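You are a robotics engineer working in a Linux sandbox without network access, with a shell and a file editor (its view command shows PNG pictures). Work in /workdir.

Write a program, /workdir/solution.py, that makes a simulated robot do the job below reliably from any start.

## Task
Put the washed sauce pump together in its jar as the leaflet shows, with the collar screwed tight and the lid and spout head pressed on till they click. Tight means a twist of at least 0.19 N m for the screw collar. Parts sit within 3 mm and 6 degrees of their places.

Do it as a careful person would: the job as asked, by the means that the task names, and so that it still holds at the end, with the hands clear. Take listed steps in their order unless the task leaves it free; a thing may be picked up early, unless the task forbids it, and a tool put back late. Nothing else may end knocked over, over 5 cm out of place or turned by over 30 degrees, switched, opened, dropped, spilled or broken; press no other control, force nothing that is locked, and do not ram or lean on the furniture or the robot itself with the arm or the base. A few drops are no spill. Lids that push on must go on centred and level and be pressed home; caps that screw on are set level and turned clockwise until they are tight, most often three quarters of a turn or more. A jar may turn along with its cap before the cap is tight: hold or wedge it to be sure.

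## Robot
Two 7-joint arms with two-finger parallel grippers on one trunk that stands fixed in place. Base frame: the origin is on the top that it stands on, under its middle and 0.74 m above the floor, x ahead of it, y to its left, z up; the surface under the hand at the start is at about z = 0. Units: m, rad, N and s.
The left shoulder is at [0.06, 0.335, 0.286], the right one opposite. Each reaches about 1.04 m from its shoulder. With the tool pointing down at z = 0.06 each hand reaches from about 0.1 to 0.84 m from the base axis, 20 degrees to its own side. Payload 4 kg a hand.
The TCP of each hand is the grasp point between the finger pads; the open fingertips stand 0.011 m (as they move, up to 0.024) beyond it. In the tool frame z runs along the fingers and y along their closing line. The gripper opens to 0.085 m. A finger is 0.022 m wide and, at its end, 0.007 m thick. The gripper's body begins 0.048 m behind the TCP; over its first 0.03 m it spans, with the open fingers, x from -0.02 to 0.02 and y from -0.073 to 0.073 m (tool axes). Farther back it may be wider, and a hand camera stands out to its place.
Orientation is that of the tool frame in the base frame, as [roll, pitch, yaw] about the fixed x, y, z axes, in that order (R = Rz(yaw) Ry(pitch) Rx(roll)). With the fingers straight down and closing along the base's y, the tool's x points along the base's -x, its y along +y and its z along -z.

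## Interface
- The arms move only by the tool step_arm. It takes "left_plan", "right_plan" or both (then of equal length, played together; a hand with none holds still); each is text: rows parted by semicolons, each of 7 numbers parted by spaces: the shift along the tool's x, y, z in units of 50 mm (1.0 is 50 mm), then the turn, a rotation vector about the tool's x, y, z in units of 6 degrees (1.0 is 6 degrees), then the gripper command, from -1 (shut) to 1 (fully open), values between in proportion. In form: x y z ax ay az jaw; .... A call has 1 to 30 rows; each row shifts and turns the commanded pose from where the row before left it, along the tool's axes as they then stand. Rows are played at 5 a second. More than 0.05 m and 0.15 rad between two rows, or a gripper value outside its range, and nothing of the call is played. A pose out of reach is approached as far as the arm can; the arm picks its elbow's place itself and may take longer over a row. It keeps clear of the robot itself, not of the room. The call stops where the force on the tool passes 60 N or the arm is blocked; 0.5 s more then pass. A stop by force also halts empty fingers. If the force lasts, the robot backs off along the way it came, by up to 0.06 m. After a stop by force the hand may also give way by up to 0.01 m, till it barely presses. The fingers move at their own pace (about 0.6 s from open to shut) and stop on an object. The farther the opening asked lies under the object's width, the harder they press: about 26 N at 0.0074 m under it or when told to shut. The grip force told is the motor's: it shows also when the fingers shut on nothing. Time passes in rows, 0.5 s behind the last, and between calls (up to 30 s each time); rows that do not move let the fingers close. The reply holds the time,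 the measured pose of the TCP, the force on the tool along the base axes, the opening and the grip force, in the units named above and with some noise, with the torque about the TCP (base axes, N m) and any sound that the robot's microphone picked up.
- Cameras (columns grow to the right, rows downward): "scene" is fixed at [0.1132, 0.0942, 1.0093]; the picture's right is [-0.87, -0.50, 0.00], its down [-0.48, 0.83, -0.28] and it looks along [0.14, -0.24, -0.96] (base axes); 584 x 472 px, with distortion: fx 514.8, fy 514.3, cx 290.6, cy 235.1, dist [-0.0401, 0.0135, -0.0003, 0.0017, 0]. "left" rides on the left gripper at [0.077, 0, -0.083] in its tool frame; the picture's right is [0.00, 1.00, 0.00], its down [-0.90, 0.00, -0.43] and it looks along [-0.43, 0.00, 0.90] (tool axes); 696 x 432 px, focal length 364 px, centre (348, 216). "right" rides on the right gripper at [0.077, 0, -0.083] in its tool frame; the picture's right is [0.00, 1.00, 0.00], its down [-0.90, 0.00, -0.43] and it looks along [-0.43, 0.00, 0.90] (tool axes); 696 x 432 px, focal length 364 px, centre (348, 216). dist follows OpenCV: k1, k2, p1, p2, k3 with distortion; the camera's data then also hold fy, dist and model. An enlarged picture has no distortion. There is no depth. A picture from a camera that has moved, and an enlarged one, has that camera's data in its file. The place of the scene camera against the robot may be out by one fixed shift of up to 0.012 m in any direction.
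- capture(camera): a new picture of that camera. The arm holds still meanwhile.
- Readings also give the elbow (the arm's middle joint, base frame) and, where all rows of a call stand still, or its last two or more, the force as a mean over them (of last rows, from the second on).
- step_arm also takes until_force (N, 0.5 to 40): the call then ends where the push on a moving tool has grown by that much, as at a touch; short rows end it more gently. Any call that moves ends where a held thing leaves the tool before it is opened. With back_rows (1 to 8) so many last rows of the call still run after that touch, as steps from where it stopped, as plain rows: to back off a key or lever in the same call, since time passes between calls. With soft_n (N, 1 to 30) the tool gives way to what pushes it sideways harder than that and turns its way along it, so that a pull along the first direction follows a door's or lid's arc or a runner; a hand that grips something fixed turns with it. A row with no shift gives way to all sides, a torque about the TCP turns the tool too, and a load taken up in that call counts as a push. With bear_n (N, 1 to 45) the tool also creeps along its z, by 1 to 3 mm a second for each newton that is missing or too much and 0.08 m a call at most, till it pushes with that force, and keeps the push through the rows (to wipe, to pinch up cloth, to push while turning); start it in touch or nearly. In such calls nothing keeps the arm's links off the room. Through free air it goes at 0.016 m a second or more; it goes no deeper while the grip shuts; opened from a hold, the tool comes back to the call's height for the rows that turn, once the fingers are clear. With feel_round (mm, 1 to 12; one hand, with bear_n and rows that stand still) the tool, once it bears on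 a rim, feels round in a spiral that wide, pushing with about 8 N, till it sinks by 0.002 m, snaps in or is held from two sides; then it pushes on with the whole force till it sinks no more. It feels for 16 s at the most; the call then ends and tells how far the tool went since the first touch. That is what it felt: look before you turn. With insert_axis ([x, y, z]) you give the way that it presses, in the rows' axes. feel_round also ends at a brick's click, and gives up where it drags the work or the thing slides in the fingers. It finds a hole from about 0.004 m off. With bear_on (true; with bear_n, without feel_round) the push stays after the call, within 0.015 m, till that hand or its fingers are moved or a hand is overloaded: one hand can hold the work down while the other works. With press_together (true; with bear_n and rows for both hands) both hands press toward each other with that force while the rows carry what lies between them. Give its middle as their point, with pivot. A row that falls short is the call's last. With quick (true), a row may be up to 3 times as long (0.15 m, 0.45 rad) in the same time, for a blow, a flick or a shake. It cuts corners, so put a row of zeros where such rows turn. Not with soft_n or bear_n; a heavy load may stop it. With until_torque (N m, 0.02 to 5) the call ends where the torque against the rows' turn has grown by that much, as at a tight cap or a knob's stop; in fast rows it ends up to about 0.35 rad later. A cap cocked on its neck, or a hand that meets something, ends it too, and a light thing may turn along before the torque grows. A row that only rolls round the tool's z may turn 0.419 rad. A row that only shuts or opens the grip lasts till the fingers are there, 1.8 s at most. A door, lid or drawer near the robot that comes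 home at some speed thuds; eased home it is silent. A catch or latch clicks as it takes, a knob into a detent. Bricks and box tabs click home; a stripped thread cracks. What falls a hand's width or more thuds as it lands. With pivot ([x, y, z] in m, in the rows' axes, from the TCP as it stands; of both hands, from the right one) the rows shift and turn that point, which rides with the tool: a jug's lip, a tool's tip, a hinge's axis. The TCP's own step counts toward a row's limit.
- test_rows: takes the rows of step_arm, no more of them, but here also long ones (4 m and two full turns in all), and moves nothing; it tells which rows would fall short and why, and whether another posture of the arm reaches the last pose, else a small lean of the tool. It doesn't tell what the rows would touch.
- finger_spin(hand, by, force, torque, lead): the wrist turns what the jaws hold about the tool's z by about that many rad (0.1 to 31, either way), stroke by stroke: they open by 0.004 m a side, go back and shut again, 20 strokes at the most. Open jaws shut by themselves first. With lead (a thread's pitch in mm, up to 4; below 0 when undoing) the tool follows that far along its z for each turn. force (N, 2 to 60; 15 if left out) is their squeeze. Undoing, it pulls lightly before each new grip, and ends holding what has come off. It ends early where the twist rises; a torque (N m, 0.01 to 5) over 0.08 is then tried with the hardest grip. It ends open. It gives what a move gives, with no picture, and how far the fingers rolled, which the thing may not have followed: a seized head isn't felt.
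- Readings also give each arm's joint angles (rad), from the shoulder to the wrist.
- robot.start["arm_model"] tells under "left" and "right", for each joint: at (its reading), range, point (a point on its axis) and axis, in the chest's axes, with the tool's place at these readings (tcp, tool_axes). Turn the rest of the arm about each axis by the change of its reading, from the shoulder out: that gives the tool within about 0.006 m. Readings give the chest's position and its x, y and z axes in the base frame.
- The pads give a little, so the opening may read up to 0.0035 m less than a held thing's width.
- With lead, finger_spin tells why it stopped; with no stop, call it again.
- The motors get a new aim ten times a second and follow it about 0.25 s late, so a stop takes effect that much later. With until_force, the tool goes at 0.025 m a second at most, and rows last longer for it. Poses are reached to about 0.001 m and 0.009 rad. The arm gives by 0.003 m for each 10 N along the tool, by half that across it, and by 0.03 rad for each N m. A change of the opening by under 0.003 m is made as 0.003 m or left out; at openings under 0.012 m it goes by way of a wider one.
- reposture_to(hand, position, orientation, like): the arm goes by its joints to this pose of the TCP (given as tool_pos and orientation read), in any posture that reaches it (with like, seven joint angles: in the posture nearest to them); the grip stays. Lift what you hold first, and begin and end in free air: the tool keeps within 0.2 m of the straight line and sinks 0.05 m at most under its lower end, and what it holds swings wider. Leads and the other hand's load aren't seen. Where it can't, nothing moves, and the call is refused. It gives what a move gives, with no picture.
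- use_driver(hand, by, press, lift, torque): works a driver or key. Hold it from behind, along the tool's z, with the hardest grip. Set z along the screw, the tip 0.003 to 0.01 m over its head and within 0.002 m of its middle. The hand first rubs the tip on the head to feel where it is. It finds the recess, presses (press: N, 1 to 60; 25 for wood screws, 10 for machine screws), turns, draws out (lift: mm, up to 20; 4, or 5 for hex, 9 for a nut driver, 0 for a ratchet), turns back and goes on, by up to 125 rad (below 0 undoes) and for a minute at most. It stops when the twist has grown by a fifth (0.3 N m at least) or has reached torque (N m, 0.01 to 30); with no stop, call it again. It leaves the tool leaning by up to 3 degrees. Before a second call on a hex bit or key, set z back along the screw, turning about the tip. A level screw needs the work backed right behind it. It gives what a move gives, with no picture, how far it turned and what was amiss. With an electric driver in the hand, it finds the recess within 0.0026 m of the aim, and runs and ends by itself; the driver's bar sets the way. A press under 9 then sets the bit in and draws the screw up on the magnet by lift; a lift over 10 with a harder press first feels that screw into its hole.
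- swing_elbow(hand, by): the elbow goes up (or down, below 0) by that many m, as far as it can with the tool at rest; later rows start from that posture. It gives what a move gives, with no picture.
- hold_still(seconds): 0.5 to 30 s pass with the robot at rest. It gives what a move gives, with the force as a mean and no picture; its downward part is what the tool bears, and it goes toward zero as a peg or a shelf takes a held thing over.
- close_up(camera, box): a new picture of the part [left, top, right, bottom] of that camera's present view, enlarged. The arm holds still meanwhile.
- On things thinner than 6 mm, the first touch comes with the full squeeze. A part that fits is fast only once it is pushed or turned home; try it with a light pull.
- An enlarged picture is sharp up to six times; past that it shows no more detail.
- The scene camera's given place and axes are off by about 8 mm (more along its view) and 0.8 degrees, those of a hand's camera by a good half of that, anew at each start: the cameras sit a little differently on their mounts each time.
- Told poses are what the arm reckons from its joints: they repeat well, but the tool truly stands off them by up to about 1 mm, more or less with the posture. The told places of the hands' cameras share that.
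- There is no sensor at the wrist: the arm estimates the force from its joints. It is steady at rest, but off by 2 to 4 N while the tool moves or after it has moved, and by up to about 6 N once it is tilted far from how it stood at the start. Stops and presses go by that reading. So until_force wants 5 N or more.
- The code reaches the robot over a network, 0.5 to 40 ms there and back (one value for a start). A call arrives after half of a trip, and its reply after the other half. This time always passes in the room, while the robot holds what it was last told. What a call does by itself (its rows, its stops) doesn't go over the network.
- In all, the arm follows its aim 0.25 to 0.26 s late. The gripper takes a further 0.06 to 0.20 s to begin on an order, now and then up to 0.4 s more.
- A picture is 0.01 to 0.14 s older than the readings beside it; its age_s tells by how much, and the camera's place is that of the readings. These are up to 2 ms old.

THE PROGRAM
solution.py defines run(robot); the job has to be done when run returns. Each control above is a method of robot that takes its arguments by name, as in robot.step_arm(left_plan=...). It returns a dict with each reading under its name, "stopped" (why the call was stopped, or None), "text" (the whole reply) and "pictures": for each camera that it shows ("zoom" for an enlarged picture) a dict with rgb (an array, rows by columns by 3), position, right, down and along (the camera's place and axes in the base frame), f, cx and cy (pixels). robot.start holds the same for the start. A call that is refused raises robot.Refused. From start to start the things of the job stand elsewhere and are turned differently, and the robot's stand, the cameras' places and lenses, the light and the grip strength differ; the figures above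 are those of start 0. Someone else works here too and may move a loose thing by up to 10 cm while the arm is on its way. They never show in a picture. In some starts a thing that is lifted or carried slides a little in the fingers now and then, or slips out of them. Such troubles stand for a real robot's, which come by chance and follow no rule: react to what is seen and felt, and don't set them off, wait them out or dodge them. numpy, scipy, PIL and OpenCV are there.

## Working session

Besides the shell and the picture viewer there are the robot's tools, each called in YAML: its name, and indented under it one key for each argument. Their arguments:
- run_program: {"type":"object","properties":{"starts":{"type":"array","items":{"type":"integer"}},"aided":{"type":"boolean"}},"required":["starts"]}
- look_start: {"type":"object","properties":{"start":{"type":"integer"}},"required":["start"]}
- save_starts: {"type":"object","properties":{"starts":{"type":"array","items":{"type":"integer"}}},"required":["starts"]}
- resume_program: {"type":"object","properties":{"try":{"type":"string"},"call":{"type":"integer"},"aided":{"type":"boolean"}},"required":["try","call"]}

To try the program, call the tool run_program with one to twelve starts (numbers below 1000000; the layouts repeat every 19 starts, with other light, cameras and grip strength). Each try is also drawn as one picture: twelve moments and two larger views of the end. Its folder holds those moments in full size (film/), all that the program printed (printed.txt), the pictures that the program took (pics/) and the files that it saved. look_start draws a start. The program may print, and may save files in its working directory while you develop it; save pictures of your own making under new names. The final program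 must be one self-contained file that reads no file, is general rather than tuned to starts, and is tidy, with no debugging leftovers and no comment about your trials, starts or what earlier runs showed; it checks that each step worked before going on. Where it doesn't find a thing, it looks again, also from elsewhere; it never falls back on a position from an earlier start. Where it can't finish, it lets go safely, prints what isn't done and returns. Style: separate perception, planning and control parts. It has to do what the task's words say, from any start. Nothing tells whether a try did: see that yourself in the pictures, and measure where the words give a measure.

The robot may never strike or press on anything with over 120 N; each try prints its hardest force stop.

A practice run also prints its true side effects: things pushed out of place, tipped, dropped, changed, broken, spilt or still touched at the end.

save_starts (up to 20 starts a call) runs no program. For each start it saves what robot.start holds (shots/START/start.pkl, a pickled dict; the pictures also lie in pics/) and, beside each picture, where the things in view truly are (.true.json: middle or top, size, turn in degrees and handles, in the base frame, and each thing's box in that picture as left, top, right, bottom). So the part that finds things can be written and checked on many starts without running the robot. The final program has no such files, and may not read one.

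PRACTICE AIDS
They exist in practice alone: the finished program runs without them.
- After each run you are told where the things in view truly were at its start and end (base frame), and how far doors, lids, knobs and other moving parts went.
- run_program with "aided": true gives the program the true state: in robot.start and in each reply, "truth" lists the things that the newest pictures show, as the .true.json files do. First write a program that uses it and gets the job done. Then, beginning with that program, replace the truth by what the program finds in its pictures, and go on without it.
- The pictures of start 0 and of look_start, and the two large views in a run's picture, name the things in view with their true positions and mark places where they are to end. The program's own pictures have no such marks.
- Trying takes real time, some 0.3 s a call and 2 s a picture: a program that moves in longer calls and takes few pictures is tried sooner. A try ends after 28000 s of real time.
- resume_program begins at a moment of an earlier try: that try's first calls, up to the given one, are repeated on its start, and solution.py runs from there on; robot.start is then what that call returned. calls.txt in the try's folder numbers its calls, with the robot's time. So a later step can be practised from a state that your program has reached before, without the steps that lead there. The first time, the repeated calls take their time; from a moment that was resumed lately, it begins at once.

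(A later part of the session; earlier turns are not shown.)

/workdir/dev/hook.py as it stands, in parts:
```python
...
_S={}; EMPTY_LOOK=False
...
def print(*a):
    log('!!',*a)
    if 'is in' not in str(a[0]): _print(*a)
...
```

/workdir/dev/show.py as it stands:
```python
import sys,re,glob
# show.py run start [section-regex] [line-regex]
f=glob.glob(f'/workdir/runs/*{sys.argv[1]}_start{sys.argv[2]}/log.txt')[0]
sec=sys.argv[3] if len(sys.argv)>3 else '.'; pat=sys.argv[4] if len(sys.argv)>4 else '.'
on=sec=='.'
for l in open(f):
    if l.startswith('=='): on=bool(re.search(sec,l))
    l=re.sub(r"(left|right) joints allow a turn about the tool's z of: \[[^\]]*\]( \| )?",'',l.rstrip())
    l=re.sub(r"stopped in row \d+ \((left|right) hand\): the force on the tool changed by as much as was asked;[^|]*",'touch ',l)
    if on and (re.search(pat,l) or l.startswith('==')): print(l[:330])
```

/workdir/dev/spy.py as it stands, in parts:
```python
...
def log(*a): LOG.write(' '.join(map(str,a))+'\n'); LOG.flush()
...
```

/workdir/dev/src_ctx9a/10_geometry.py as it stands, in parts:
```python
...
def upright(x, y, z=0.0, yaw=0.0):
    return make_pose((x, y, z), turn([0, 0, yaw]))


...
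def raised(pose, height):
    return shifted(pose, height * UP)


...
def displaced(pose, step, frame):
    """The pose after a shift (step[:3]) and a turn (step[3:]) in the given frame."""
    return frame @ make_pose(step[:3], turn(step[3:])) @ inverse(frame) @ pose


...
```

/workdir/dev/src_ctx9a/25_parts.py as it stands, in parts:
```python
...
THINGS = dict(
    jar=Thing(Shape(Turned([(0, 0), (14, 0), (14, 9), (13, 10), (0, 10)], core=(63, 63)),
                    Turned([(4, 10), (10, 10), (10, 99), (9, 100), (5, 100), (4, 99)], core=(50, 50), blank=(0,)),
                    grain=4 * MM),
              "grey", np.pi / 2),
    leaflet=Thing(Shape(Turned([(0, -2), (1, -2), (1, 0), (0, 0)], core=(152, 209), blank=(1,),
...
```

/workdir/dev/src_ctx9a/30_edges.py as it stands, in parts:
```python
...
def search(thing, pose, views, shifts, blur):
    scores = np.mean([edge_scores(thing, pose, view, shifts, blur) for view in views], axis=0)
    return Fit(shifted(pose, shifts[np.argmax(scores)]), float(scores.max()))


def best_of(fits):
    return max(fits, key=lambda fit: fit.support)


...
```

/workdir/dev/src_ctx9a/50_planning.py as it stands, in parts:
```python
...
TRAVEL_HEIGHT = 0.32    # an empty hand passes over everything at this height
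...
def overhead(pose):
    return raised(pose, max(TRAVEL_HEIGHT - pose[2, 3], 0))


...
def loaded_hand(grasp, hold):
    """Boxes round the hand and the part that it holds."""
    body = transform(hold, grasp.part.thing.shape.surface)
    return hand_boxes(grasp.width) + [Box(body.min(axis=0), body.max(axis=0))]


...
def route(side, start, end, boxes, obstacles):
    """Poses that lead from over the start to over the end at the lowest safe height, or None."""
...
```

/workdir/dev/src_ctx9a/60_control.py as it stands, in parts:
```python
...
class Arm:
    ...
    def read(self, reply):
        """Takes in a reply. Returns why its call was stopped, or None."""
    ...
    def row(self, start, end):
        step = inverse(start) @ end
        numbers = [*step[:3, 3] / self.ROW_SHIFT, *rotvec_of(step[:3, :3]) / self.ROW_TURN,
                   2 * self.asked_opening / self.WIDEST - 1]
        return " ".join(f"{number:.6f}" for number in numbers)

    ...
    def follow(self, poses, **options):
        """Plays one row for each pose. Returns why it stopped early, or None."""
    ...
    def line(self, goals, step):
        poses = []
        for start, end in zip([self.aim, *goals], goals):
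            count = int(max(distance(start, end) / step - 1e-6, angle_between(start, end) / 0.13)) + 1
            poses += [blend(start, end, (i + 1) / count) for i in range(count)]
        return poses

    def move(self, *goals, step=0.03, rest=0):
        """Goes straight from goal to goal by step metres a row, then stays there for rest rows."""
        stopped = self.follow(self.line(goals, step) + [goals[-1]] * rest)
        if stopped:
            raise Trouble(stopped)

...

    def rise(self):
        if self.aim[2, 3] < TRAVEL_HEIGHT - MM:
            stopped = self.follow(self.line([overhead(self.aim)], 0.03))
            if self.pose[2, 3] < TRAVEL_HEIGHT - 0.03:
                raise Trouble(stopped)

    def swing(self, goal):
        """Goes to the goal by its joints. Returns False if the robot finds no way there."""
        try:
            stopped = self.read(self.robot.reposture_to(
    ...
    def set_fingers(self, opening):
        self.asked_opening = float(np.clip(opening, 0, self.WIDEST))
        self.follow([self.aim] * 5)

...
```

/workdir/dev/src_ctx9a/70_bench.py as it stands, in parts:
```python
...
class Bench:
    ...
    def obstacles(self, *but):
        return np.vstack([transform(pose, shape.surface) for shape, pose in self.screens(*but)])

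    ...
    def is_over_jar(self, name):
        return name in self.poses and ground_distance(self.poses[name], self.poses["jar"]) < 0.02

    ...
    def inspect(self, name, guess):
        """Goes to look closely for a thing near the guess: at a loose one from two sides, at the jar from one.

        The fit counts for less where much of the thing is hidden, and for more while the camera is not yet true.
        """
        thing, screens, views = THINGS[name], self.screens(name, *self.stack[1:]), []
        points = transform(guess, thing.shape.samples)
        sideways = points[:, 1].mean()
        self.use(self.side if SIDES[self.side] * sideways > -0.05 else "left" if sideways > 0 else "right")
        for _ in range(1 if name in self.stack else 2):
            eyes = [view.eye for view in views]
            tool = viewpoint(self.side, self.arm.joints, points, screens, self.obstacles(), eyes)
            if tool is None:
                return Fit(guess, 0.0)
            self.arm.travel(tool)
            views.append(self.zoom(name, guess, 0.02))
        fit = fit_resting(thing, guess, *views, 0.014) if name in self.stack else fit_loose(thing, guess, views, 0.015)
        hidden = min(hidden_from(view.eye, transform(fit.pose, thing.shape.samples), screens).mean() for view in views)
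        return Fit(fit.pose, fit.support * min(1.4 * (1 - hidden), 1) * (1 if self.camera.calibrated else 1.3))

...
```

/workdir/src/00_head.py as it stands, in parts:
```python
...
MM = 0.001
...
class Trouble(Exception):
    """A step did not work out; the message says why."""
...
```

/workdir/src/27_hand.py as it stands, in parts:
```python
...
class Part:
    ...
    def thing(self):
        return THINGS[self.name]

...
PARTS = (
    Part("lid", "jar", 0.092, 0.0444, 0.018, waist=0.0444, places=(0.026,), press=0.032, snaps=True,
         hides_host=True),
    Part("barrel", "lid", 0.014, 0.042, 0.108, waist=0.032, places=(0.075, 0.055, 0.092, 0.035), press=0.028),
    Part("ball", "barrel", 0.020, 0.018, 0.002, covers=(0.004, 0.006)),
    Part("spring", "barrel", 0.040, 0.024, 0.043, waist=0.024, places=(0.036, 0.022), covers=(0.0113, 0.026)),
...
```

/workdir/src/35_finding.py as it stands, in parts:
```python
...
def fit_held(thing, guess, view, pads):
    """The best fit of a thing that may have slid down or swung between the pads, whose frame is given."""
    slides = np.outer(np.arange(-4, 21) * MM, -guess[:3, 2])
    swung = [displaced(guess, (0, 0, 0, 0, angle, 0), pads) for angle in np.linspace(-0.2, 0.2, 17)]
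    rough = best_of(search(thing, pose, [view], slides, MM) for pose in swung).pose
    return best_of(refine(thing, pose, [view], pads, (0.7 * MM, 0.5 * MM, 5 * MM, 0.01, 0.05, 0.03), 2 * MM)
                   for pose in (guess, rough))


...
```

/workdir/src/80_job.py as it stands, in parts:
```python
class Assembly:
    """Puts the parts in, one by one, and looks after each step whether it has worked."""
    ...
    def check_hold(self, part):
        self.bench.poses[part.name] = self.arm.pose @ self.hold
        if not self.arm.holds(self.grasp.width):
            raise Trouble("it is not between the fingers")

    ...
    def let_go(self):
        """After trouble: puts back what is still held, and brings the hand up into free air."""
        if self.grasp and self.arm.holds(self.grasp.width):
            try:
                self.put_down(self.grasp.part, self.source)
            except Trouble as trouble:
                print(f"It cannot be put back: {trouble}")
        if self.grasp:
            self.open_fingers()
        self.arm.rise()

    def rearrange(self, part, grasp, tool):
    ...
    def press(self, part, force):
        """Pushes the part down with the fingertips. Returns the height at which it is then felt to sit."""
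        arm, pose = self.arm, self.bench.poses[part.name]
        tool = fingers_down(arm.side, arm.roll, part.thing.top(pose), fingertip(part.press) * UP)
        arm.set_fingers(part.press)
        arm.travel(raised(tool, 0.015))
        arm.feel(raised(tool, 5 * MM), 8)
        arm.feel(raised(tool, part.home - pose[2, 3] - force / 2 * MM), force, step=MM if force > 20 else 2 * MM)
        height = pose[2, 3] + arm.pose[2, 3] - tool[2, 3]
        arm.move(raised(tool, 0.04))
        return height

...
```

```bash
cd /workdir && python3 dev/show.py 034 114 'lid' | grep -v 'F rate' | cut -c1-190 | sed -n '22,60p'
```

```text
  159 step l t415.8 p 241.3 65.4 40.3 F 0.1 0.2 4.5 Tz 0.190 w 64.4 g 0 {'until_force': 10} lid:241 66 17 y-13 t0
  160 hold l t416.8 p 241.2 65.6 40.2 F -0.1 0.4 4.6 Tz 0.200 w 64.4 g 0  lid:241 66 17 y-13 t0
   F fit_resting lid pic 161 sup 0.75 d -0.2 0.1 -0.0 err -0.2 -0.7 -0.0 tilt 0.1/0 dyaw -0.4 cpu 0.4
  162 step l t418.0 p 241.2 65.6 40.2 F 0.1 0.4 4.4 Tz 0.190 w 64.4 g 0  lid:241 66 17 y-13 t0
  163 step l t419.9 p 241.2 65.5 40.2 F 0.7 -0.3 1.5 Tz -0.020 w 44.8 g 35  lid:242 66 17 y-13 t0
  164 hold l t421.0 p 241.2 65.5 40.3 F 1.6 -0.6 1.8 Tz -0.020 w 44.8 g 34  lid:242 66 17 y-13 t0
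  165 step l t427.1 p 410.6 -96.1 190.9 F -2.4 0.0 -0.2 Tz 0.070 w 44.8 g 35  lid:411 -96 168 y2 t0
  166 hold l t428.1 p 410.3 -96.0 191.1 F -2.3 0.0 -0.1 Tz 0.070 w 44.8 g 34  lid:411 -96 168 y2 t0
   F fit_held lid pic 167 sup 0.77 d 0.2 0.3 -0.1 err -0.8 -0.2 -0.3 tilt 0.2/0 dyaw 0.1 cpu 0.6
  168 step l t430.1 p 410.3 -95.9 156.2 F 1.3 0.0 1.2 Tz 0.050 w 44.8 g 35  lid:411 -96 133 y2 t0
  169 step l t431.4 p 410.6 -96.3 144.6 F -0.2 0.0 2.3 Tz 0.320 w 44.8 g 34 {'until_force': 8} lid:411 -96 121 y2 t0
  170 hold l t432.5 p 410.7 -96.3 145.1 F 0.0 0.0 2.3 Tz 0.320 w 44.8 g 35  lid:411 -96 122 y2 t0
  171 step l t433.2 p 410.0 -95.4 144.9 F -0.3 -0.3 1.4 Tz 0.200 w 44.8 g 34  lid:410 -95 121 y2 t0
  172 hold l t434.2 p 410.1 -95.3 144.9 F -0.4 -0.1 1.3 Tz 0.200 w 44.8 g 35  lid:410 -95 122 y2 t0
  173 step l t435.0 p 409.9 -96.7 144.5 F -1.2 0.7 1.1 Tz 0.180 w 44.8 g 34  lid:410 -97 121 y2 t0
  174 step l t437.0 p 410.1 -96.7 133.8 F -0.6 -0.2 2.6 Tz 0.130 w 44.8 g 35 {'until_force': 8} lid:410 -97 110 y2 t0 STOP touch
  175 step l t439.7 p 409.7 -96.4 132.3 F -3.0 5.6 16.7 Tz -0.110 w 44.8 g 34 {'until_force': 22} lid:410 -96 109 y2 t0  heard: snap
  176 step l t442.1 p 409.7 -96.3 132.3 F -0.2 -0.4 2.0 Tz 0.140 w 65.2 g 0  lid:410 -96 109 y2 t0
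  177 step l t443.4 p 408.7 -97.9 176.0 F 1.5 0.6 -2.0 Tz -0.140 w 65.2 g 0  lid:410 -96 109 y2 t0
  178 step l t444.9 p 408.6 -97.4 320.6 F -0.9 0.2 1.9 Tz -0.040 w 65.2 g 0  lid:410 -96 109 y2 t0
  179 repo l t445.8 p 409.8 -96.4 320.2 F -1.6 -0.7 2.9 Tz -0.010 w 65.2 g 0  lid:410 -96 109 y2 t0
  180 step l t447.3 p 410.2 -96.7 199.4 F 0.4 -0.5 0.4 Tz 0.070 w 65.2 g 0  lid:410 -96 109 y2 t0
  181 step l t448.4 p 410.2 -96.7 186.2 F -0.6 -0.9 2.6 Tz 0.220 w 65.2 g 0 {'until_force': 10} lid:410 -96 109 y2 t0
  182 step l t450.2 p 410.2 -96.6 186.1 F -0.6 -0.8 2.5 Tz 0.220 w 85.2 g 0  lid:410 -96 109 y2 t0
  183 hold l t451.2 p 410.2 -96.6 186.1 F -0.6 -0.7 2.5 Tz 0.230 w 85.2 g 0  lid:410 -96 109 y2 t0
   F fit_threaded lid pic 184 sup 0.77 d -0.2 0.1 0.1 err -0.1 -0.3 0.1 tilt 0.2/0 dyaw -0.0 cpu 0.7
  185 step l t454.1 p 410.1 -96.6 186.1 F -0.6 -0.9 2.6 Tz 0.220 w 32.4 g 0  lid:410 -96 109 y2 t0
  186 step l t455.7 p 409.9 -96.3 320.1 F -2.6 -0.3 -0.3 Tz -0.100 w 32.4 g 0  lid:410 -96 109 y2 t0
  187 repo l t456.4 p 410.0 -96.4 320.1 F -3.0 -0.2 0.2 Tz -0.110 w 32.4 g 0  lid:410 -96 109 y2 t0
  188 step l t457.7 p 410.0 -96.1 199.9 F -1.1 1.4 2.1 Tz 0.150 w 32.4 g 0  lid:410 -96 109 y2 t0
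  189 step l t459.9 p 410.4 -96.1 164.8 F 2.0 0.3 2.3 Tz 0.230 w 32.4 g 0 {'until_force': 10} lid:410 -96 109 y2 t0
  190 step l t460.8 p 410.2 -96.4 154.4 F 0.4 0.5 2.1 Tz 0.260 w 32.4 g 0 {'until_force': 8} lid:410 -96 109 y2 t0
  191 step l t465.3 p 410.1 -96.7 149.6 F -4.9 5.5 24.9 Tz 0.070 w 30.0 g 7 {'until_force': 28} lid:410 -96 109 y2 t0
  192 step l t466.3 p 409.5 -96.3 188.5 F -1.1 0.3 -1.7 Tz -0.100 w 31.2 g 0  lid:410 -96 109 y2 t0 STOP stopped in row 2 (left hand): the held thing left the tool; the commanded pose is now
!! lid: stopped in row 2 (left hand): the held thing left the tool; the commanded pose is now the measured one
  193 step l t467.9 p 409.9 -96.4 320.3 F -2.4 -1.3 1.4 Tz -0.030 w 32.0 g 0  lid:410 -96 109 y2 t0
  194 repo l t471.7 p 330.3 440.3 380.5 F 1.5 -0.9 2.5 Tz 0.020 w 32.0 g 0  lid:410 -96 109 y2 t0
  195 repo r t474.4 p 312.9 -264.5 320.2 F -1.3 1.3 -1.0 Tz 0.060 w 85.2 g 0  lid:410 -96 109 y2 t0
  196 hold r t475.5 p 313.0 -264.6 320.2 F -1.0 2.8 -1.4 Tz 0.110 w 85.2 g 0  lid:410 -96 109 y2 t0
```

```bash
cd /workdir && grep -n "" runs/033_start112/calls.txt | sed -n '150,215p' | cut -c1-60 | paste - - - | head -30; ls runs/033_start112/pics | grep png | sed -n '40,70p' | tr '\n' ' '
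```

```text
150:150 393.7 s step_arm	151:151 394.7 s hold_still	152:152 394.7 s close_up
153:153 396.9 s step_arm	154:154 398.4 s step_arm	155:155 400.9 s reposture_to
156:156 402.1 s step_arm	157:157 407.1 s step_arm	158:158 408.1 s hold_still
159:159 408.1 s close_up	160:160 411.3 s step_arm	161:161 412.3 s hold_still
162:162 412.3 s close_up	163:163 413.4 s step_arm	164:164 415.4 s step_arm
165:165 416.4 s hold_still	166:166 422.3 s step_arm	167:167 423.4 s step_arm
168:168 424.4 s hold_still	169:169 424.4 s close_up	170:170 429.3 s step_arm
171:171 430.4 s step_arm	172:172 431.4 s step_arm	173:173 437.1 s step_arm
174:174 441.2 s step_arm	175:175 443.1 s step_arm	176:176 444.2 s step_arm
177:177 446.4 s step_arm	178:178 448.9 s reposture_to	179:179 449.9 s hold_still
180:180 449.9 s close_up	181:181 452.8 s reposture_to	182:182 453.8 s hold_still
183:183 453.8 s close_up	184:184 459.2 s reposture_to	185:185 460.3 s hold_still
186:186 460.3 s close_up	187:187 464.8 s capture	188:188 467.8 s step_arm
189:189 474.6 s reposture_to	190:190 475.9 s step_arm	191:191 477.2 s step_arm
192:192 478.2 s hold_still	193:193 478.2 s close_up	194:194 480.3 s step_arm
195:195 482.0 s step_arm	196:196 484.3 s reposture_to	197:197 485.6 s step_arm
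198:198 490.5 s step_arm	199:199 491.5 s hold_still	200:200 491.6 s close_up
201:201 494.7 s step_arm	202:202 495.7 s hold_still	203:203 495.7 s close_up
204:204 496.8 s step_arm	205:205 498.7 s step_arm	206:206 499.7 s hold_still
207:207 506.3 s step_arm	208:208 507.0 s step_arm	209:209 508.0 s hold_still
210:210 508.0 s close_up	211:211 509.4 s step_arm	212:212 510.5 s hold_still
213:213 510.5 s close_up	214:214 512.3 s step_arm	215:215 513.6 s step_arm
170_left.png 174_zoom.png 177_zoom.png 178_left.png 185_zoom.png 193_zoom.png 196_zoom.png 203_zoom.png 215_zoom.png 219_zoom.png 222_zoom.png 223_left.png 230_zoom.png 237_zoom.png 240_zoom.png 248_zoom.png 251_zoom.png 268_zoom.png 281_zoom.png 284_zoom.png 285_left.png 292_zoom.png 295_zoom.png 301_zoom.png 302_zoom.png 319_zoom.png 323_zoom.png 326_zoom.png 327_left.png 335_zoom.png 338_zoom.png 
```

```bash
cd /workdir && python3 - <<'E'
import glob,os
from PIL import Image
d='runs/033_start112'
calls=[int(l.split()[0]) for l in open(d+'/calls.txt') if l.split()[-1] in('capture','close_up')]
pics=sorted((f for f in glob.glob(d+'/pics/*.png') if not os.path.basename(f).startswith('000')),key=lambda f:int(os.path.basename(f).split('_')[0]))
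print(len(calls),len(pics)); m=dict(zip(calls,pics))
ims=[Image.open(m[c]).convert('RGB') for c in (162,169,203,210)]
w,h=ims[0].size
o=Image.new('RGB',(2*w,2*h))
for i,im in enumerate(ims): o.paste(im,((i%2)*w,(i//2)*h))
o.save('v/a.png')
E
```

```text
117 117
```

View /workdir/v/a.png

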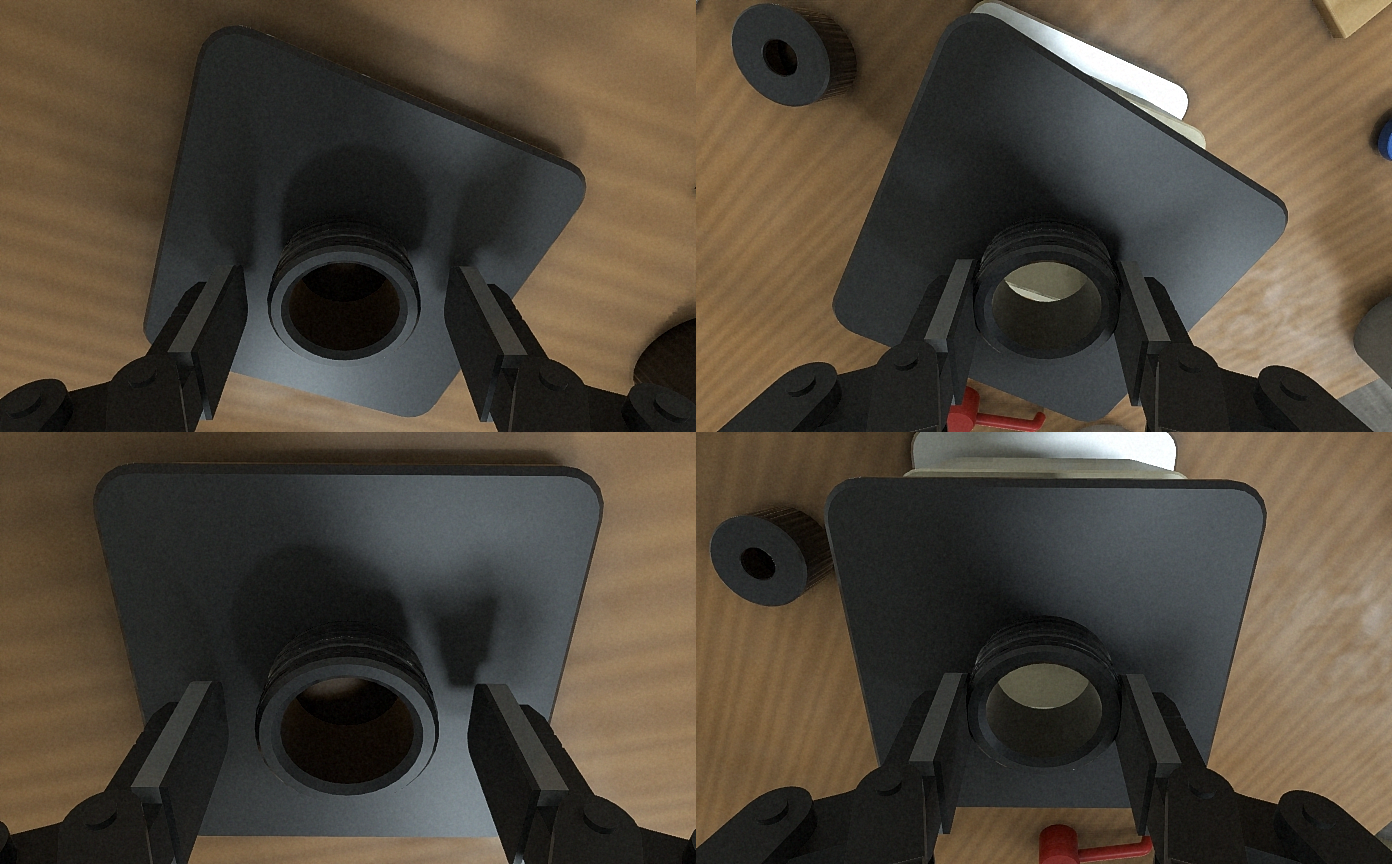

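```bash
cd /workdir && grep -h "left the tool" runs/0*/log.txt | grep -v '!!' | awk '{print}' | sed -E 's/ F .* w / w /; s/; the commanded.*//; s/STOP stopped in //; s/ hand\): the held thing left the tool//' | cut -c1-130 | head -50; echo; grep -h "\*\* slid" runs/0[23]*/log.txt | awk '{print $3}' | sort | uniq -c
```

```text
  11 step l t36.5 p 242.8 159.7 151.3 w 0.0 g 18  lid:242 162 17 y-104 t0 row 5 (left
  174 step r t379.5 p 311.7 -174.5 262.2 w 0.0 g 21  ring:313 -232 8 y120 t1 row 8 (right
  190 step l t389.7 p 400.0 111.6 225.9 w 0.0 g 25  spout:360 88 16 y-38 t0 row 7 (left
  207 step l t411.4 p 381.8 117.3 226.0 w 0.0 g 22  spout:444 185 16 y-58 t0 row 7 (left
  196 repo l t412.1 p 448.5 302.4 278.8 w 0.0 g 26  spout:381 314 17 y-84 t1 STOP stopped (left
  192 step l t397.6 p 165.8 185.7 94.2 w 0.0 g 21  spout:165 228 16 y180 t0 row 2 (left
  209 step l t418.6 p 163.7 187.2 99.2 w 0.0 g 18  spout:160 228 16 y-166 t0 row 2 (left
  594 step l t908.6 p 207.4 92.3 272.6 w 0.0 g 24  barrel:205 94 75 y-141 t0 row 9 (left
  630 step l t963.3 p 205.0 92.7 225.0 w 0.0 g 25  barrel:205 95 75 y-141 t0 row 6 (left
  115 step l t300.5 p 247.8 315.7 118.3 w 0.0 g 3  lid:245 313 17 y158 t0 row 6 (left
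  540 step l t862.0 p 449.9 79.3 257.3 w 0.0 g 27  spring:471 231 15 y19 t90 row 1 (left
  268 step r t539.9 p 529.9 -181.9 182.8 w 0.0 g 18  plunger:531 -181 48 y-178 t0 row 6 (right
  170 step r t497.7 p 325.5 -195.3 278.5 w 0.0 g 27  barrel:400 -284 26 y-139 t89 row 11 (right
  127 step r t322.8 p 188.0 199.7 173.3 w 4.3 g 3  lid:179 198 17 y-115 t0 row 10 (right
  442 step l t919.3 p 461.6 151.8 105.9 w 0.0 g 19  barrel:440 153 19 y-88 t87 row 5 (left
  459 step l t886.3 p 200.8 -163.5 44.0 w 0.0 g 27 {'until_force': 6} bush:202 -193 20 y-21 t90 row 8 (left
  390 step r t842.8 p 491.0 -107.7 77.4 w 0.0 g 25  spring:495 -90 28 y-118 t129 row 9 (right
  555 step r t1228.0 p 500.0 -121.8 153.7 w 0.0 g 30  plunger:501 -121 48 y135 t0 row 4 (right
  622 step l t1348.7 p 172.9 -112.2 269.1 w 0.0 g 20  bush:152 -77 13 y106 t174 row 17 (left
  656 step l t1424.1 p 149.2 -85.7 285.4 w 0.0 g 33  bush:99 118 22 y34 t92 row 21 (left
  434 step r t960.0 p 499.5 0.2 131.9 w 0.0 g 22  spring:529 30 13 y-45 t90 row 5 (right
  726 step r t1589.0 p 266.2 -410.6 163.2 w 0.0 g 24  ring:271 -416 8 y151 t0 row 10 (right
  174 step r t402.6 p 386.9 -362.1 307.8 w 0.0 g 23  barrel:519 -331 27 y103 t87 row 14 (right
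  932 step r t2117.1 p 326.0 -263.6 272.8 w 0.0 g 34  ring:351 -280 8 y129 t0 row 25 (right
  964 step r t2171.6 p 352.4 -280.4 237.4 w 0.0 g 34  ring:177 -192 22 y115 t12 row 15 (right
  261 step r t542.9 p 346.9 -354.7 160.4 w 0.0 g 24  spring:351 -406 14 y4 t87 row 7 (right
  192 step l t466.3 p 409.5 -96.3 188.5 w 31.2 g 0  lid:410 -96 109 y2 t0 row 2 (left

      7 ball
     66 barrel
     20 bush
      9 collar
     15 lid
     44 plunger
     20 spout
     35 spring
```

```bash
cd /workdir && python3 - <<'E'
def sub(p,a,b):
    s=open(p).read(); assert s.count(a)==1,(p,a,s.count(a)); open(p,'w').write(s.replace(a,b))
sub('src/60_control.py','''    def rise(self):
        if self.aim[2, 3] < TRAVEL_HEIGHT - MM:
            stopped = self.follow(self.line([overhead(self.aim)], 0.03))
            if self.pose[2, 3] < TRAVEL_HEIGHT - 0.03:
                raise Trouble(stopped)
''','''    def rise(self):
        """Goes straight up into free air, even if the fingers come off something on the way."""
        if self.aim[2, 3] < TRAVEL_HEIGHT - MM:
            stopped = self.follow(self.line([overhead(self.aim)], 0.03))
            if "left the tool" in (stopped or ""):
                self.rise()
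            elif self.pose[2, 3] < TRAVEL_HEIGHT - 0.03:
                raise Trouble(stopped)
''')
sub('src/80_job.py','''        arm.move(raised(tool, 0.04))
        return height''','''        arm.rise()
        return height''')
sub('src/70_bench.py','''        thing, screens, views = THINGS[name], self.screens(name, *self.stack[1:]), []
''','''        thing, views = THINGS[name], []
        screens = self.screens(name, *(part.name for part in PARTS if self.is_over_jar(part.name)))
''')
sub('src/35_finding.py','''    """The best fit of a thing that may have slid down or swung between the pads, whose frame is given."""
    slides = np.outer(np.arange(-4, 21) * MM, -guess[:3, 2])
    swung = [displaced(guess, (0, 0, 0, 0, angle, 0), pads) for angle in np.linspace(-0.2, 0.2, 17)]
    rough = best_of(search(thing, pose, [view], slides, MM) for pose in swung).pose
''','''    """The best fit of a thing that may have slid down, swung or spun between the pads, whose frame is given."""
    slides = np.outer(np.arange(-4, 21) * MM, -guess[:3, 2])
    swung = [displaced(guess, (0, 0, 0, 0, angle, 0), pads) for angle in np.linspace(-0.2, 0.2, 17)]
    spun = [guess @ upright(0, 0, 0, angle) for angle in np.linspace(-0.3, 0.3, 20) if thing.period]
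    rough = best_of(search(thing, pose, [view], slides, MM) for pose in swung + spun).pose
''')
E
cat > dev/drop2.py <<'E'

# ---- test only: lets parts fall on purpose at the end of the carry, to practise the recovery ----
_rng=[None]; _done=set(); DROP=dict(lid=.9,barrel=.25,ball=.2,spring=.25,plunger=.3,bush=.35,collar=.4,ring=.35,spout=.5)
_carry=Assembly.carry
def _dropping_carry(self,part,goal):
    if _rng[0] is None: _rng[0]=np.random.default_rng(int(abs(_S['robot'].start['left_tool_pos'][0])*1e5)+SEED)
    rng=_rng[0]
    if part.name not in _done:
        _done.add(part.name)
        if rng.random()<DROP[part.name]:
            boxes=loaded_hand(self.grasp,self.hold)
            path=route(self.arm.side,raised(self.arm.aim,.03),goal,boxes,self.bench.obstacles(part.name))
            if path:
                rows=self.arm.line(path,self.CARRY_STEP); rows+=[rows[-1]]*4; k=len(rows)-int(rng.uniform(3,12))
                log('!! TEST DROP',part.name,k,len(rows))
                arm=self.arm; a=max(k-10,0); arm.follow(rows[:a]); poses=[arm.aim]+rows[a:k+3]; plan=[]
                for i,(p,q) in enumerate(zip(poses,poses[1:])):
                    arm.asked_opening=0 if i+a<k-1 else self.grasp.width+.012; plan.append(arm.row(p,q))
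                arm.read(arm.robot.step_arm(**{arm.side+'_plan':'; '.join(plan)})); arm.aim=arm.pose
                arm.set_fingers(0); self.check_hold(part); raise Trouble('test drop')
    return _carry(self,part,goal)
Assembly.carry=_dropping_carry
SEED=0
E
python3 dev/build.py dev/spy.py dev/hook.py dev/drop2.py
```

```text
2132 lines
```

run_program:
  starts: [63,64,65,66,67,68]
  aided: true

```text
start 63: the program ran to its end; ended at 1815 s after 832 calls; force stops 0; side effects: none; picture: runs/035_start63/film.png
truly, at the start (base frame, m): sauce jar middle [0.221, 0.073, 0.05], turned -6.0 degrees; pump barrel middle [0.396, -0.321, 0.061], turned -28.0 degrees; valve ball middle [0.399, -0.071, 0.009], turned 8.0 degrees; pump spring middle [0.465, -0.177, 0.029], turned -58.0 degrees; pump plunger middle [0.352, -0.064, 0.048], turned -80.0 degrees; guide bush middle [0.345, -0.135, 0.009], turned -80.0 degrees; portion ring middle [0.482, -0.052, 0.008], turned 156.0 degrees; jar lid middle [0.301, 0.242, 0.017], turned 177.0 degrees; screw collar middle [0.473, 0.224, 0.018], turned -179.0 degrees; spout head middle [0.391, 0.099, 0.016], turned -38.0 degrees; leaflet middle [0.638, 0.055, 0.133], turned -90.0 degrees; ball rest middle [0.259, -0.085, 0.01], turned -90.0 degrees
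truly, at the end (base frame, m): sauce jar middle [0.221, 0.073, 0.05], turned -6.0 degrees; portion ring middle [0.221, 0.072, 0.158], turned 126.0 degrees; jar lid middle [0.221, 0.073, 0.109], turned 174.0 degrees; screw collar middle [0.221, 0.073, 0.132], turned 151.0 degrees; spout head middle [0.218, 0.036, 0.196], turned -5.0 degrees
lid: it is not between the fingers
bush: it is not between the fingers
bush: stopped in row 11 (right hand): the arm was blocked (upper arm on something outside); the commanded pose is now the measured one
bush: stopped in row 5 (right hand): the arm was blocked (upper arm on something outside); the commanded pose is now the measured one

start 64: the program ran to its end; ended at 1476 s after 721 calls; force stops 0; side effects: none; picture: runs/035_start64/film.png
truly, at the start (base frame, m): sauce jar middle [0.299, -0.049, 0.05], turned -101.0 degrees; pump barrel middle [0.434, -0.183, 0.061], turned 80.0 degrees; valve ball middle [0.229, -0.302, 0.009], turned -110.0 degrees; pump spring middle [0.152, 0.062, 0.029], turned -114.0 degrees; pump plunger middle [0.157, -0.131, 0.048], turned -173.0 degrees; guide bush middle [0.325, -0.334, 0.009], turned -25.0 degrees; portion ring middle [0.407, -0.298, 0.008], turned 130.0 degrees; jar lid middle [0.24, 0.162, 0.017], turned 176.0 degrees; screw collar middle [0.449, -0.03, 0.018], turned -127.0 degrees; spout head middle [0.397, 0.23, 0.016], turned 118.0 degrees; leaflet middle [0.628, 0.006, 0.133], turned -91.0 degrees; ball rest middle [0.259, -0.185, 0.01], turned -90.0 degrees
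truly, at the end (base frame, m): sauce jar middle [0.299, -0.049, 0.05], turned -101.0 degrees; portion ring middle [0.3, -0.049, 0.158], turned 164.0 degrees; jar lid middle [0.299, -0.049, 0.109], turned 169.0 degrees; screw collar middle [0.299, -0.049, 0.132], turned -98.0 degrees; spout head middle [0.264, -0.042, 0.196], turned -102.0 degrees
lid: it is not between the fingers
ball: it is not between the fingers
bush: it is not between the fingers
bush: stopped in row 10 (right hand): the held thing left the tool; the commanded pose is now the measured one

start 65: the program ran to its end; ended at 1285 s after 629 calls; force stops 0; side effects: none; picture: runs/035_start65/film.png
truly, at the start (base frame, m): sauce jar middle [0.282, -0.002, 0.05], turned 83.0 degrees; pump barrel middle [0.436, -0.042, 0.061], turned -120.0 degrees; valve ball middle [0.289, -0.427, 0.009], turned 63.0 degrees; pump spring middle [0.295, -0.272, 0.029], turned 148.0 degrees; pump plunger middle [0.422, -0.211, 0.048], turned -95.0 degrees; guide bush middle [0.348, -0.326, 0.009], turned -176.0 degrees; portion ring middle [0.264, -0.407, 0.008], turned 144.0 degrees; jar lid middle [0.226, 0.219, 0.017], turned -126.0 degrees; screw collar middle [0.195, 0.371, 0.018], turned 125.0 degrees; spout head middle [0.433, 0.358, 0.016], turned 68.0 degrees; leaflet middle [0.682, -0.039, 0.133], turned -89.0 degrees; ball rest middle [0.309, -0.135, 0.01], turned -90.0 degrees
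truly, at the end (base frame, m): sauce jar middle [0.282, -0.002, 0.05], turned 83.0 degrees; pump plunger middle [0.282, -0.001, 0.146], turned -65.0 degrees; portion ring middle [0.283, -0.001, 0.158], turned 129.0 degrees; jar lid middle [0.282, -0.002, 0.109], turned -97.0 degrees; screw collar middle [0.282, -0.002, 0.132], turned 108.0 degrees; spout head middle [0.318, -0.006, 0.196], turned 82.0 degrees
barrel: it is not between the fingers
ring: it is not between the fingers
spout: row 1 steps farther than a row can; nothing moved

start 66: the program ran to its end; ended at 1447 s after 756 calls; force stops 0; side effects: none; picture: runs/035_start66/film.png
truly, at the start (base frame, m): sauce jar middle [0.385, 0.001, 0.05], turned 169.0 degrees; pump barrel middle [0.353, -0.241, 0.061], turned 26.0 degrees; valve ball middle [0.331, -0.374, 0.009], turned 11.0 degrees; pump spring middle [0.211, 0.016, 0.029], turned 122.0 degrees; pump plunger middle [0.092, -0.217, 0.048], turned -110.0 degrees; guide bush middle [0.251, -0.333, 0.009], turned -127.0 degrees; portion ring middle [0.142, 0.007, 0.008], turned -94.0 degrees; jar lid middle [0.189, 0.147, 0.017], turned 14.0 degrees; screw collar middle [0.387, 0.265, 0.018], turned 0.0 degrees; spout head middle [0.485, 0.375, 0.016], turned -119.0 degrees; leaflet middle [0.622, 0.04, 0.133], turned -88.0 degrees; ball rest middle [0.259, -0.135, 0.01], turned -90.0 degrees
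truly, at the end (base frame, m): sauce jar middle [0.416, 0.088, 0.05], turned 162.0 degrees; portion ring middle [0.416, 0.087, 0.16], turned -175.0 degrees; jar lid middle [0.416, 0.088, 0.11], turned -19.0 degrees; screw collar middle [0.416, 0.088, 0.134], turned -27.0 degrees; spout head middle [0.428, 0.121, 0.197], turned 161.0 degrees
lid: it is not between the fingers
lid: it does not go onto the jar
bush: it is not between the fingers
ring: it is not between the fingers

start 67: the program ran to its end; ended at 1920 s after 881 calls; force stops 0; side effects: none; picture: runs/035_start67/film.png
truly, at the start (base frame, m): sauce jar middle [0.243, -0.022, 0.05], turned 73.0 degrees; pump barrel middle [0.169, -0.374, 0.061], turned 64.0 degrees; valve ball middle [0.376, -0.434, 0.009], turned -53.0 degrees; pump spring middle [0.444, -0.336, 0.029], turned -146.0 degrees; pump plunger middle [0.383, -0.151, 0.048], turned 95.0 degrees; guide bush middle [0.274, -0.261, 0.009], turned 124.0 degrees; portion ring middle [0.319, -0.182, 0.008], turned -81.0 degrees; jar lid middle [0.127, 0.172, 0.017], turned 110.0 degrees; screw collar middle [0.214, 0.315, 0.018], turned -163.0 degrees; spout head middle [0.392, 0.115, 0.016], turned 83.0 degrees; leaflet middle [0.592, -0.021, 0.133], turned -84.0 degrees; ball rest middle [0.259, -0.185, 0.01], turned -90.0 degrees
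truly, at the end (base frame, m): sauce jar middle [0.243, -0.022, 0.05], turned 73.0 degrees; pump plunger middle [0.243, -0.021, 0.146], turned 178.0 degrees; portion ring middle [0.243, -0.021, 0.158], turned 41.0 degrees; jar lid middle [0.243, -0.022, 0.109], turned 73.0 degrees; screw collar middle [0.243, -0.022, 0.132], turned 144.0 degrees; spout head middle [0.277, -0.032, 0.196], turned 73.0 degrees
lid: it is not between the fingers
plunger: it is not between the fingers
bush: it is no longer where it was seen
ring: it is not between the fingers
spout: it is not between the fingers

start 68: the program ran to its end; ended at 1528 s after 751 calls; force stops 0; side effects: none; picture: runs/035_start68/film.png
truly, at the start (base frame, m): sauce jar middle [0.205, 0.094, 0.05], turned 9.0 degrees; pump barrel middle [0.326, -0.196, 0.061], turned -163.0 degrees; valve ball middle [0.425, -0.14, 0.009], turned -142.0 degrees; pump spring middle [0.095, -0.201, 0.029], turned -164.0 degrees; pump plunger middle [0.4, -0.204, 0.048], turned -77.0 degrees; guide bush middle [0.396, -0.052, 0.009], turned -80.0 degrees; portion ring middle [0.467, 0.027, 0.008], turned 123.0 degrees; jar lid middle [0.243, 0.316, 0.017], turned 160.0 degrees; screw collar middle [0.437, 0.205, 0.018], turned 78.0 degrees; spout head middle [0.38, 0.081, 0.016], turned -33.0 degrees; ball rest middle [0.259, -0.085, 0.01], turned -90.0 degrees; leaflet middle [0.638, 0.055, 0.133], turned -90.0 degrees
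truly, at the end (base frame, m): sauce jar middle [0.205, 0.094, 0.05], turned 9.0 degrees; pump plunger middle [0.205, 0.094, 0.146], turned -18.0 degrees; portion ring middle [0.206, 0.094, 0.158], turned 91.0 degrees; jar lid middle [0.205, 0.094, 0.109], turned 99.0 degrees; screw collar middle [0.205, 0.094, 0.132], turned 49.0 degrees; spout head middle [0.21, 0.059, 0.195], turned 8.0 degrees
lid: it is not between the fingers
ball: it is not between the fingers
spring: it is not between the fingers
spout: it is not between the fingers
```

```bash
cd /workdir; grep -n -B7 -A2 'upper arm' runs/035_start63/log.txt | grep -v 'F rate' | cut -c1-210 | head -40; echo; grep -n -B6 'farther than' runs/035_start65/log.txt | cut -c1-170
```

```text
552-   F fit_resting bush pic 497 sup 0.83 d -0.1 0.3 0.2 err 0.4 -0.2 0.1 tilt 179.9/180 cpu 0.2
553-  498 step r t1081.0 p 240.9 -243.4 24.7 F 0.4 -2.5 1.1 Tz -0.200 w 61.2 g 0  bush:236 -251 9 y-53 t180  
554-  499 step r t1082.9 p 240.9 -243.4 24.7 F 0.4 -2.6 1.4 Tz -0.200 w 40.4 g 40  bush:236 -251 9 y-53 t180  
555-  500 hold r t1083.9 p 240.9 -243.4 24.7 F 0.3 -2.5 1.4 Tz -0.180 w 40.4 g 40  bush:236 -251 9 y-53 t180  
556-      ** slid bush [0.3 0.1 1.2] tilt 180 135 Fz -0.4 z 0.0607
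557-  501 step r t1087.2 p 401.0 -249.9 60.7 F -1.0 -0.9 -0.4 Tz 0.000 w 40.4 g 40  bush:402 -245 42 y-32 t135  
558-      ** slid bush [ 0.1  0.6 -0.3] tilt 135 94 Fz -1.4 z 0.0636
559:  502 step r t1090.1 p 550.5 -259.9 63.6 F 0.3 0.0 -1.4 Tz 0.380 w 40.4 g 40 ELBOW y -0.59 j -0.76 1.11 -0.89 1.63 0.09 0.77 1.69  bush:551 -244 53 y-3 t94 STOP stopped in row 11 (right hand): the arm was b
560:!! bush: stopped in row 11 (right hand): the arm was blocked (upper arm on something outside); the commanded pose is now the measured one
561:  503 swin r t1092.8 p 550.6 -259.2 64.3 F 0.2 1.2 0.1 Tz 0.370 w 40.4 g 40 {'by': 0.3} bush:551 -243 54 y-3 t94  right hand out of reach, approached as far as the arm can: row 1 | the right upper arm leant
562-      ** slid bush [-0.1 -0.3 -0.3] tilt 94 139 Fz -0.6 z 0.0934
563-  504 step r t1095.9 p 388.8 -249.6 93.4 F 0.7 -0.9 -0.6 Tz 0.130 w 40.4 g 39  bush:390 -246 75 y-34 t139  hardest press of base, trunk or arm so far: 48 N | stops so far: 1
--
629-   F fit_resting bush pic 559 sup 0.86 d -0.1 0.5 0.5 err -0.6 -0.2 0.3 tilt 90.0/90 cpu 0.5
630-  560 step r t1227.3 p 555.7 -228.4 35.6 F 1.5 -2.2 0.8 Tz -0.060 w 60.8 g 0  bush:562 -239 21 y-179 t90  hardest press of base, trunk or arm so far: 48 N | stops so far: 1
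631-  561 step r t1229.2 p 555.6 -228.4 35.7 F 1.4 -2.0 1.2 Tz -0.070 w 40.8 g 40  bush:562 -239 20 y-179 t90  hardest press of base, trunk or arm so far: 48 N | stops so far: 1
632-  562 hold r t1230.2 p 555.6 -228.4 35.7 F 1.4 -2.3 1.1 Tz -0.060 w 40.8 g 40  bush:562 -239 20 y-179 t90  hardest press of base, trunk or arm so far: 48 N | stops so far: 1
633-      ** slid bush [-0.3  0.2  0.3] tilt 90 42 Fz -0.1 z 0.0802
634-  563 step r t1232.9 p 559.4 -243.6 80.2 F -0.8 1.1 -0.1 Tz 0.140 w 40.8 g 40  bush:563 -238 61 y-74 t42  hardest press of base, trunk or arm so far: 48 N | stops so far: 1
635-      ** slid bush [ 0.2  0.2 -0.4] tilt 42 25 Fz -0.1 z 0.0805
636:  564 step r t1234.4 p 560.6 -250.1 80.5 F 0.7 0.7 -0.1 Tz 0.380 w 40.8 g 39 ELBOW y -0.59 j -0.77 1.10 -1.02 1.66 0.33 0.74 1.51  bush:562 -239 64 y-69 t25 STOP stopped in row 5 (right hand): the arm was b
637:!! bush: stopped in row 5 (right hand): the arm was blocked (upper arm on something outside); the commanded pose is now the measured one
638:  565 swin r t1237.5 p 560.7 -250.2 80.4 F 1.6 0.6 1.2 Tz 0.310 w 40.8 g 40 {'by': 0.3} bush:562 -238 64 y-69 t25  right hand out of reach, approached as far as the arm can: row 1 | the right upper arm lean
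639-      ** slid bush [ 0.1 -0.3  0.3] tilt 25 72 Fz -1.3 z 0.1107
640-  566 step r t1240.0 p 556.8 -235.2 110.7 F 0.3 -0.8 -1.3 Tz 0.050 w 40.8 g 40  bush:563 -240 92 y-86 t72  hardest press of base, trunk or arm so far: 69 N | stops so far: 2

609-  561 step l t1171.4 p 400.8 371.7 35.4 F -1.7 0.5 1.7 Tz 0.120 w 58.4 g 0  spout:433 358 16 y68 t0  
610-  562 step l t1173.1 p 400.9 371.8 35.6 F -1.6 0.9 2.3 Tz 0.130 w 38.0 g 40  spout:433 358 16 y68 t0  
611-  563 hold l t1174.1 p 400.9 371.8 35.6 F -1.6 0.8 2.3 Tz 0.130 w 38.0 g 40  spout:433 358 16 y68 t0  
612-!! TEST DROP spout 39 48
613-      ** shifted spout [0.433, 0.358, 0.016] 68.0 -> [0.434, 0.371, 0.016] 76.0 1 tool [0.4003, 0.3717, 0.1046]
614-  564 step l t1175.5 p 400.3 371.7 104.6 F -0.9 0.5 0.1 Tz -0.040 w 0.0 g 24  spout:434 371 16 y76 t1 STOP stopped in row 5 (left hand): the held thing left the tool;
615:!! spout: row 1 steps farther than a row can; nothing moved
```

```bash
cd /workdir && python3 dev/show.py 035 66 'survey|lid' ' F [a-z]|!!|\*\*|==|STOP' | grep -v 'F rate\|F scan [^jl]' | cut -c1-160 | head -50
```

```text
== survey
   F scan jar views 1 0.59 err 0.2 4.4 -0.2 tilt 0.1/0 dyaw 1.4 cpu 1.6
   F fit_resting jar pic 10 sup 0.65 d 1.4 -3.9 -0.7 err 1.6 0.5 -0.9 tilt 0.2/0 dyaw 0.5 cpu 0.4
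      ** moved jar [0.385, 0.001, 0.05] 169.0 0 -> [0.406, 0.065, 0.05] 161.0 0
      ** moved jar [0.406, 0.065, 0.05] 161.0 0 -> [0.416, 0.088, 0.05] 162.0 0
   F calibrate n 8 sup 0.25 shift [ 0.8685 -5.9962 -6.4467] rot [-17.6346   1.2942   8.5484] err -29.2 -87.7 -0.9 tilt 0.2/0 dyaw 6.4 cpu 5.0
   F fit_resting jar pic 53 sup 0.11 d 7.4 14.9 -0.4 err -22.0 -71.5 -1.3 tilt 0.2/0 dyaw -0.2 cpu 0.4
   F scan jar views 1 0.50 err 0.5 -2.2 -1.4 tilt 0.1/0 dyaw -0.2 ; 0.26 err 8.2 21.9 -1.5 tilt 0.0/0 dyaw -0.1 cpu 2.3
   F fit_resting jar pic 57 sup 0.68 d 1.2 2.2 -0.2 err 1.6 0.0 -1.7 tilt 0.2/0 dyaw -0.3 cpu 0.4
   F calibrate n 8 sup 0.71 shift [-0.2803  1.8209 -5.0327] rot [ 2.6318  3.8578 10.2489] err 0.3 -0.3 -1.0 tilt 0.1/0 dyaw -0.7 cpu 5.3
   F calibrate n 8 sup 0.70 shift [ 1.1698 -2.6448 -2.258 ] rot [-5.9919 -7.5022 -1.2794] err -1.2 0.2 -0.9 tilt 0.0/0 dyaw -0.3 cpu 4.9
   F scan leaflet views 8 0.58 err 0.0 2.4 -0.5 tilt 0.2/0 dyaw -0.0 ; 0.33 err 4.0 -104.4 -0.5 tilt 0.0/0 dyaw -0.2 cpu 3.9
   F scan lid views 8 0.61 err 0.9 1.7 -0.1 tilt 0.1/0 dyaw -0.6 ; 0.29 err 1.8 -14.0 0.3 tilt 0.1/0 dyaw -0.4 cpu 9.7
   F face_label yaw 161.7 true 162.0 cpu 0.2
== lid real 287 cpu 71
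   F fit_loose lid pic 170 sup 0.75 d -1.9 -1.2 -0.4 err -1.0 0.5 -0.4 tilt 0.1/0 dyaw -0.5 cpu 5.1
   F plan_insertion lid right pitch 0.00/0.00 cost 0.44 open 0.064 to [0.4148 0.0882 0.1313] cpu 0.1
   F fit_resting jar pic 178 sup 0.75 d -0.2 -0.2 -0.2 err -1.4 -0.0 -1.1 tilt 0.0/0 dyaw -0.3 cpu 0.5
   F fit_resting lid pic 185 sup 0.76 d -0.1 -1.1 -0.7 err -1.1 -0.6 -1.1 tilt 0.1/0 dyaw -0.2 cpu 0.6
   F fit_resting lid pic 188 sup 0.73 d -0.1 0.2 -0.2 err -1.2 -0.4 -1.3 tilt 0.1/0 dyaw -0.2 cpu 0.5
!! TEST DROP lid 28 31
      ** shifted lid [0.288, 0.121, 0.168] 0.0 -> [0.418, 0.088, 0.114] -18.0 4 tool [0.4148, 0.088, 0.191]
!! lid: it is not between the fingers
   F fit_resting jar pic 200 sup 0.63 d 1.3 -2.6 0.0 err -0.1 -2.7 -0.9 tilt 0.3/0 dyaw 0.3 cpu 0.7
   F fit_threaded lid pic 205 sup 0.72 d 2.7 1.9 2.8 err 0.3 -0.7 -2.2 tilt 3.2/4 dyaw 0.1 cpu 6.8
  212 step l t475.4 p 418.6 88.0 154.1 F -1.6 4.2 5.8 Tz -0.020 w 32.7 g 4 {'until_force': 28} lid:418 86 113 y-18 t4 STOP touch
   F felt lid force 28 off 4.5
  219 step l t488.9 p 418.7 88.1 154.9 F -1.0 2.2 3.2 Tz -0.050 w 28.1 g 0 {'until_force': 40} lid:419 86 113 y-19 t4 STOP touch
   F felt lid force 40 off 5.3
   F plan_insertion lid left pitch 0.06/0.00 cost 0.02 open 0.064 to [0.4157 0.0854 0.1324] cpu 0.1
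   F fit_resting jar pic 226 sup 0.65 d 0.4 0.2 0.2 err 0.0 -2.4 -0.7 tilt 0.0/0 dyaw 0.6 cpu 0.6
   F fit_resting lid pic 233 sup 0.75 d 0.1 -1.8 0.1 err -0.2 -0.3 -1.0 tilt 3.5/4 dyaw 0.0 cpu 0.6
   F fit_resting lid pic 236 sup 0.77 d 0.4 0.6 0.2 err 0.2 0.3 -0.8 tilt 3.6/4 dyaw -0.1 cpu 0.5
      ** slid lid [-0.1 -0.5 -0.5] tilt 4 1 Fz -1.8 z 0.1905
   F fit_held lid pic 242 sup 0.73 d 0.2 0.1 0.0 err 0.3 0.0 -0.6 tilt 1.2/1 dyaw -0.5 cpu 0.9
  249 step l t526.7 p 416.4 85.1 138.6 F -0.8 2.0 -2.2 Tz 0.060 w 45.2 g 24 {'until_force': 8} lid:416 85 116 y-18 t1 STOP touch
   F fit_held lid pic 252 sup 0.73 d -0.2 -0.1 0.7 err 0.7 0.7 -1.2 tilt 1.1/1 dyaw 0.2 cpu 0.9
  259 step l t537.7 p 415.9 84.2 138.4 F -0.5 2.5 -1.2 Tz 0.080 w 45.2 g 24 {'until_force': 8} lid:415 85 117 y-18 t1 STOP touch
   F fit_held lid pic 262 sup 0.73 d -0.1 -0.0 0.3 err 0.4 0.1 -1.5 tilt 1.0/1 dyaw 0.1 cpu 0.9
  269 step l t548.6 p 417.3 84.2 138.5 F -1.0 0.9 -0.3 Tz -0.050 w 45.2 g 24 {'until_force': 8} lid:416 85 117 y-17 t2 STOP touch
!! lid: it does not go onto the jar
      ** slid lid [-1.4  1.  -1.2] tilt 1 3 Fz -2.5 z 0.2194
      ** slid lid [-0.4 -0.4  0.4] tilt 3 0 Fz 0.6 z 0.1318
  274 step l t558.5 p 416.4 87.5 131.8 F -1.2 1.2 0.6 Tz 0.130 w 45.2 g 24 {'until_force': 6} lid:416 88 110 y-18 t0 STOP touch
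   F fit_resting jar pic 280 sup 0.72 d 1.1 0.2 0.1 err 1.1 -2.2 -0.8 tilt 0.2/0 dyaw -0.5 cpu 0.6
   F fit_threaded lid pic 286 sup 0.74 d -0.5 1.8 0.1 err 0.7 -0.3 -0.9 tilt 0.3/0 dyaw -0.1 cpu 0.8
  293 step l t586.2 p 416.2 86.6 150.5 F -1.5 -0.6 2.1 Tz -0.030 w 32.0 g 0 {'until_force': 28} lid:416 88 110 y-19 t0 STOP touch
   F felt lid force 28 off 0.8
!! The lid is in.
```

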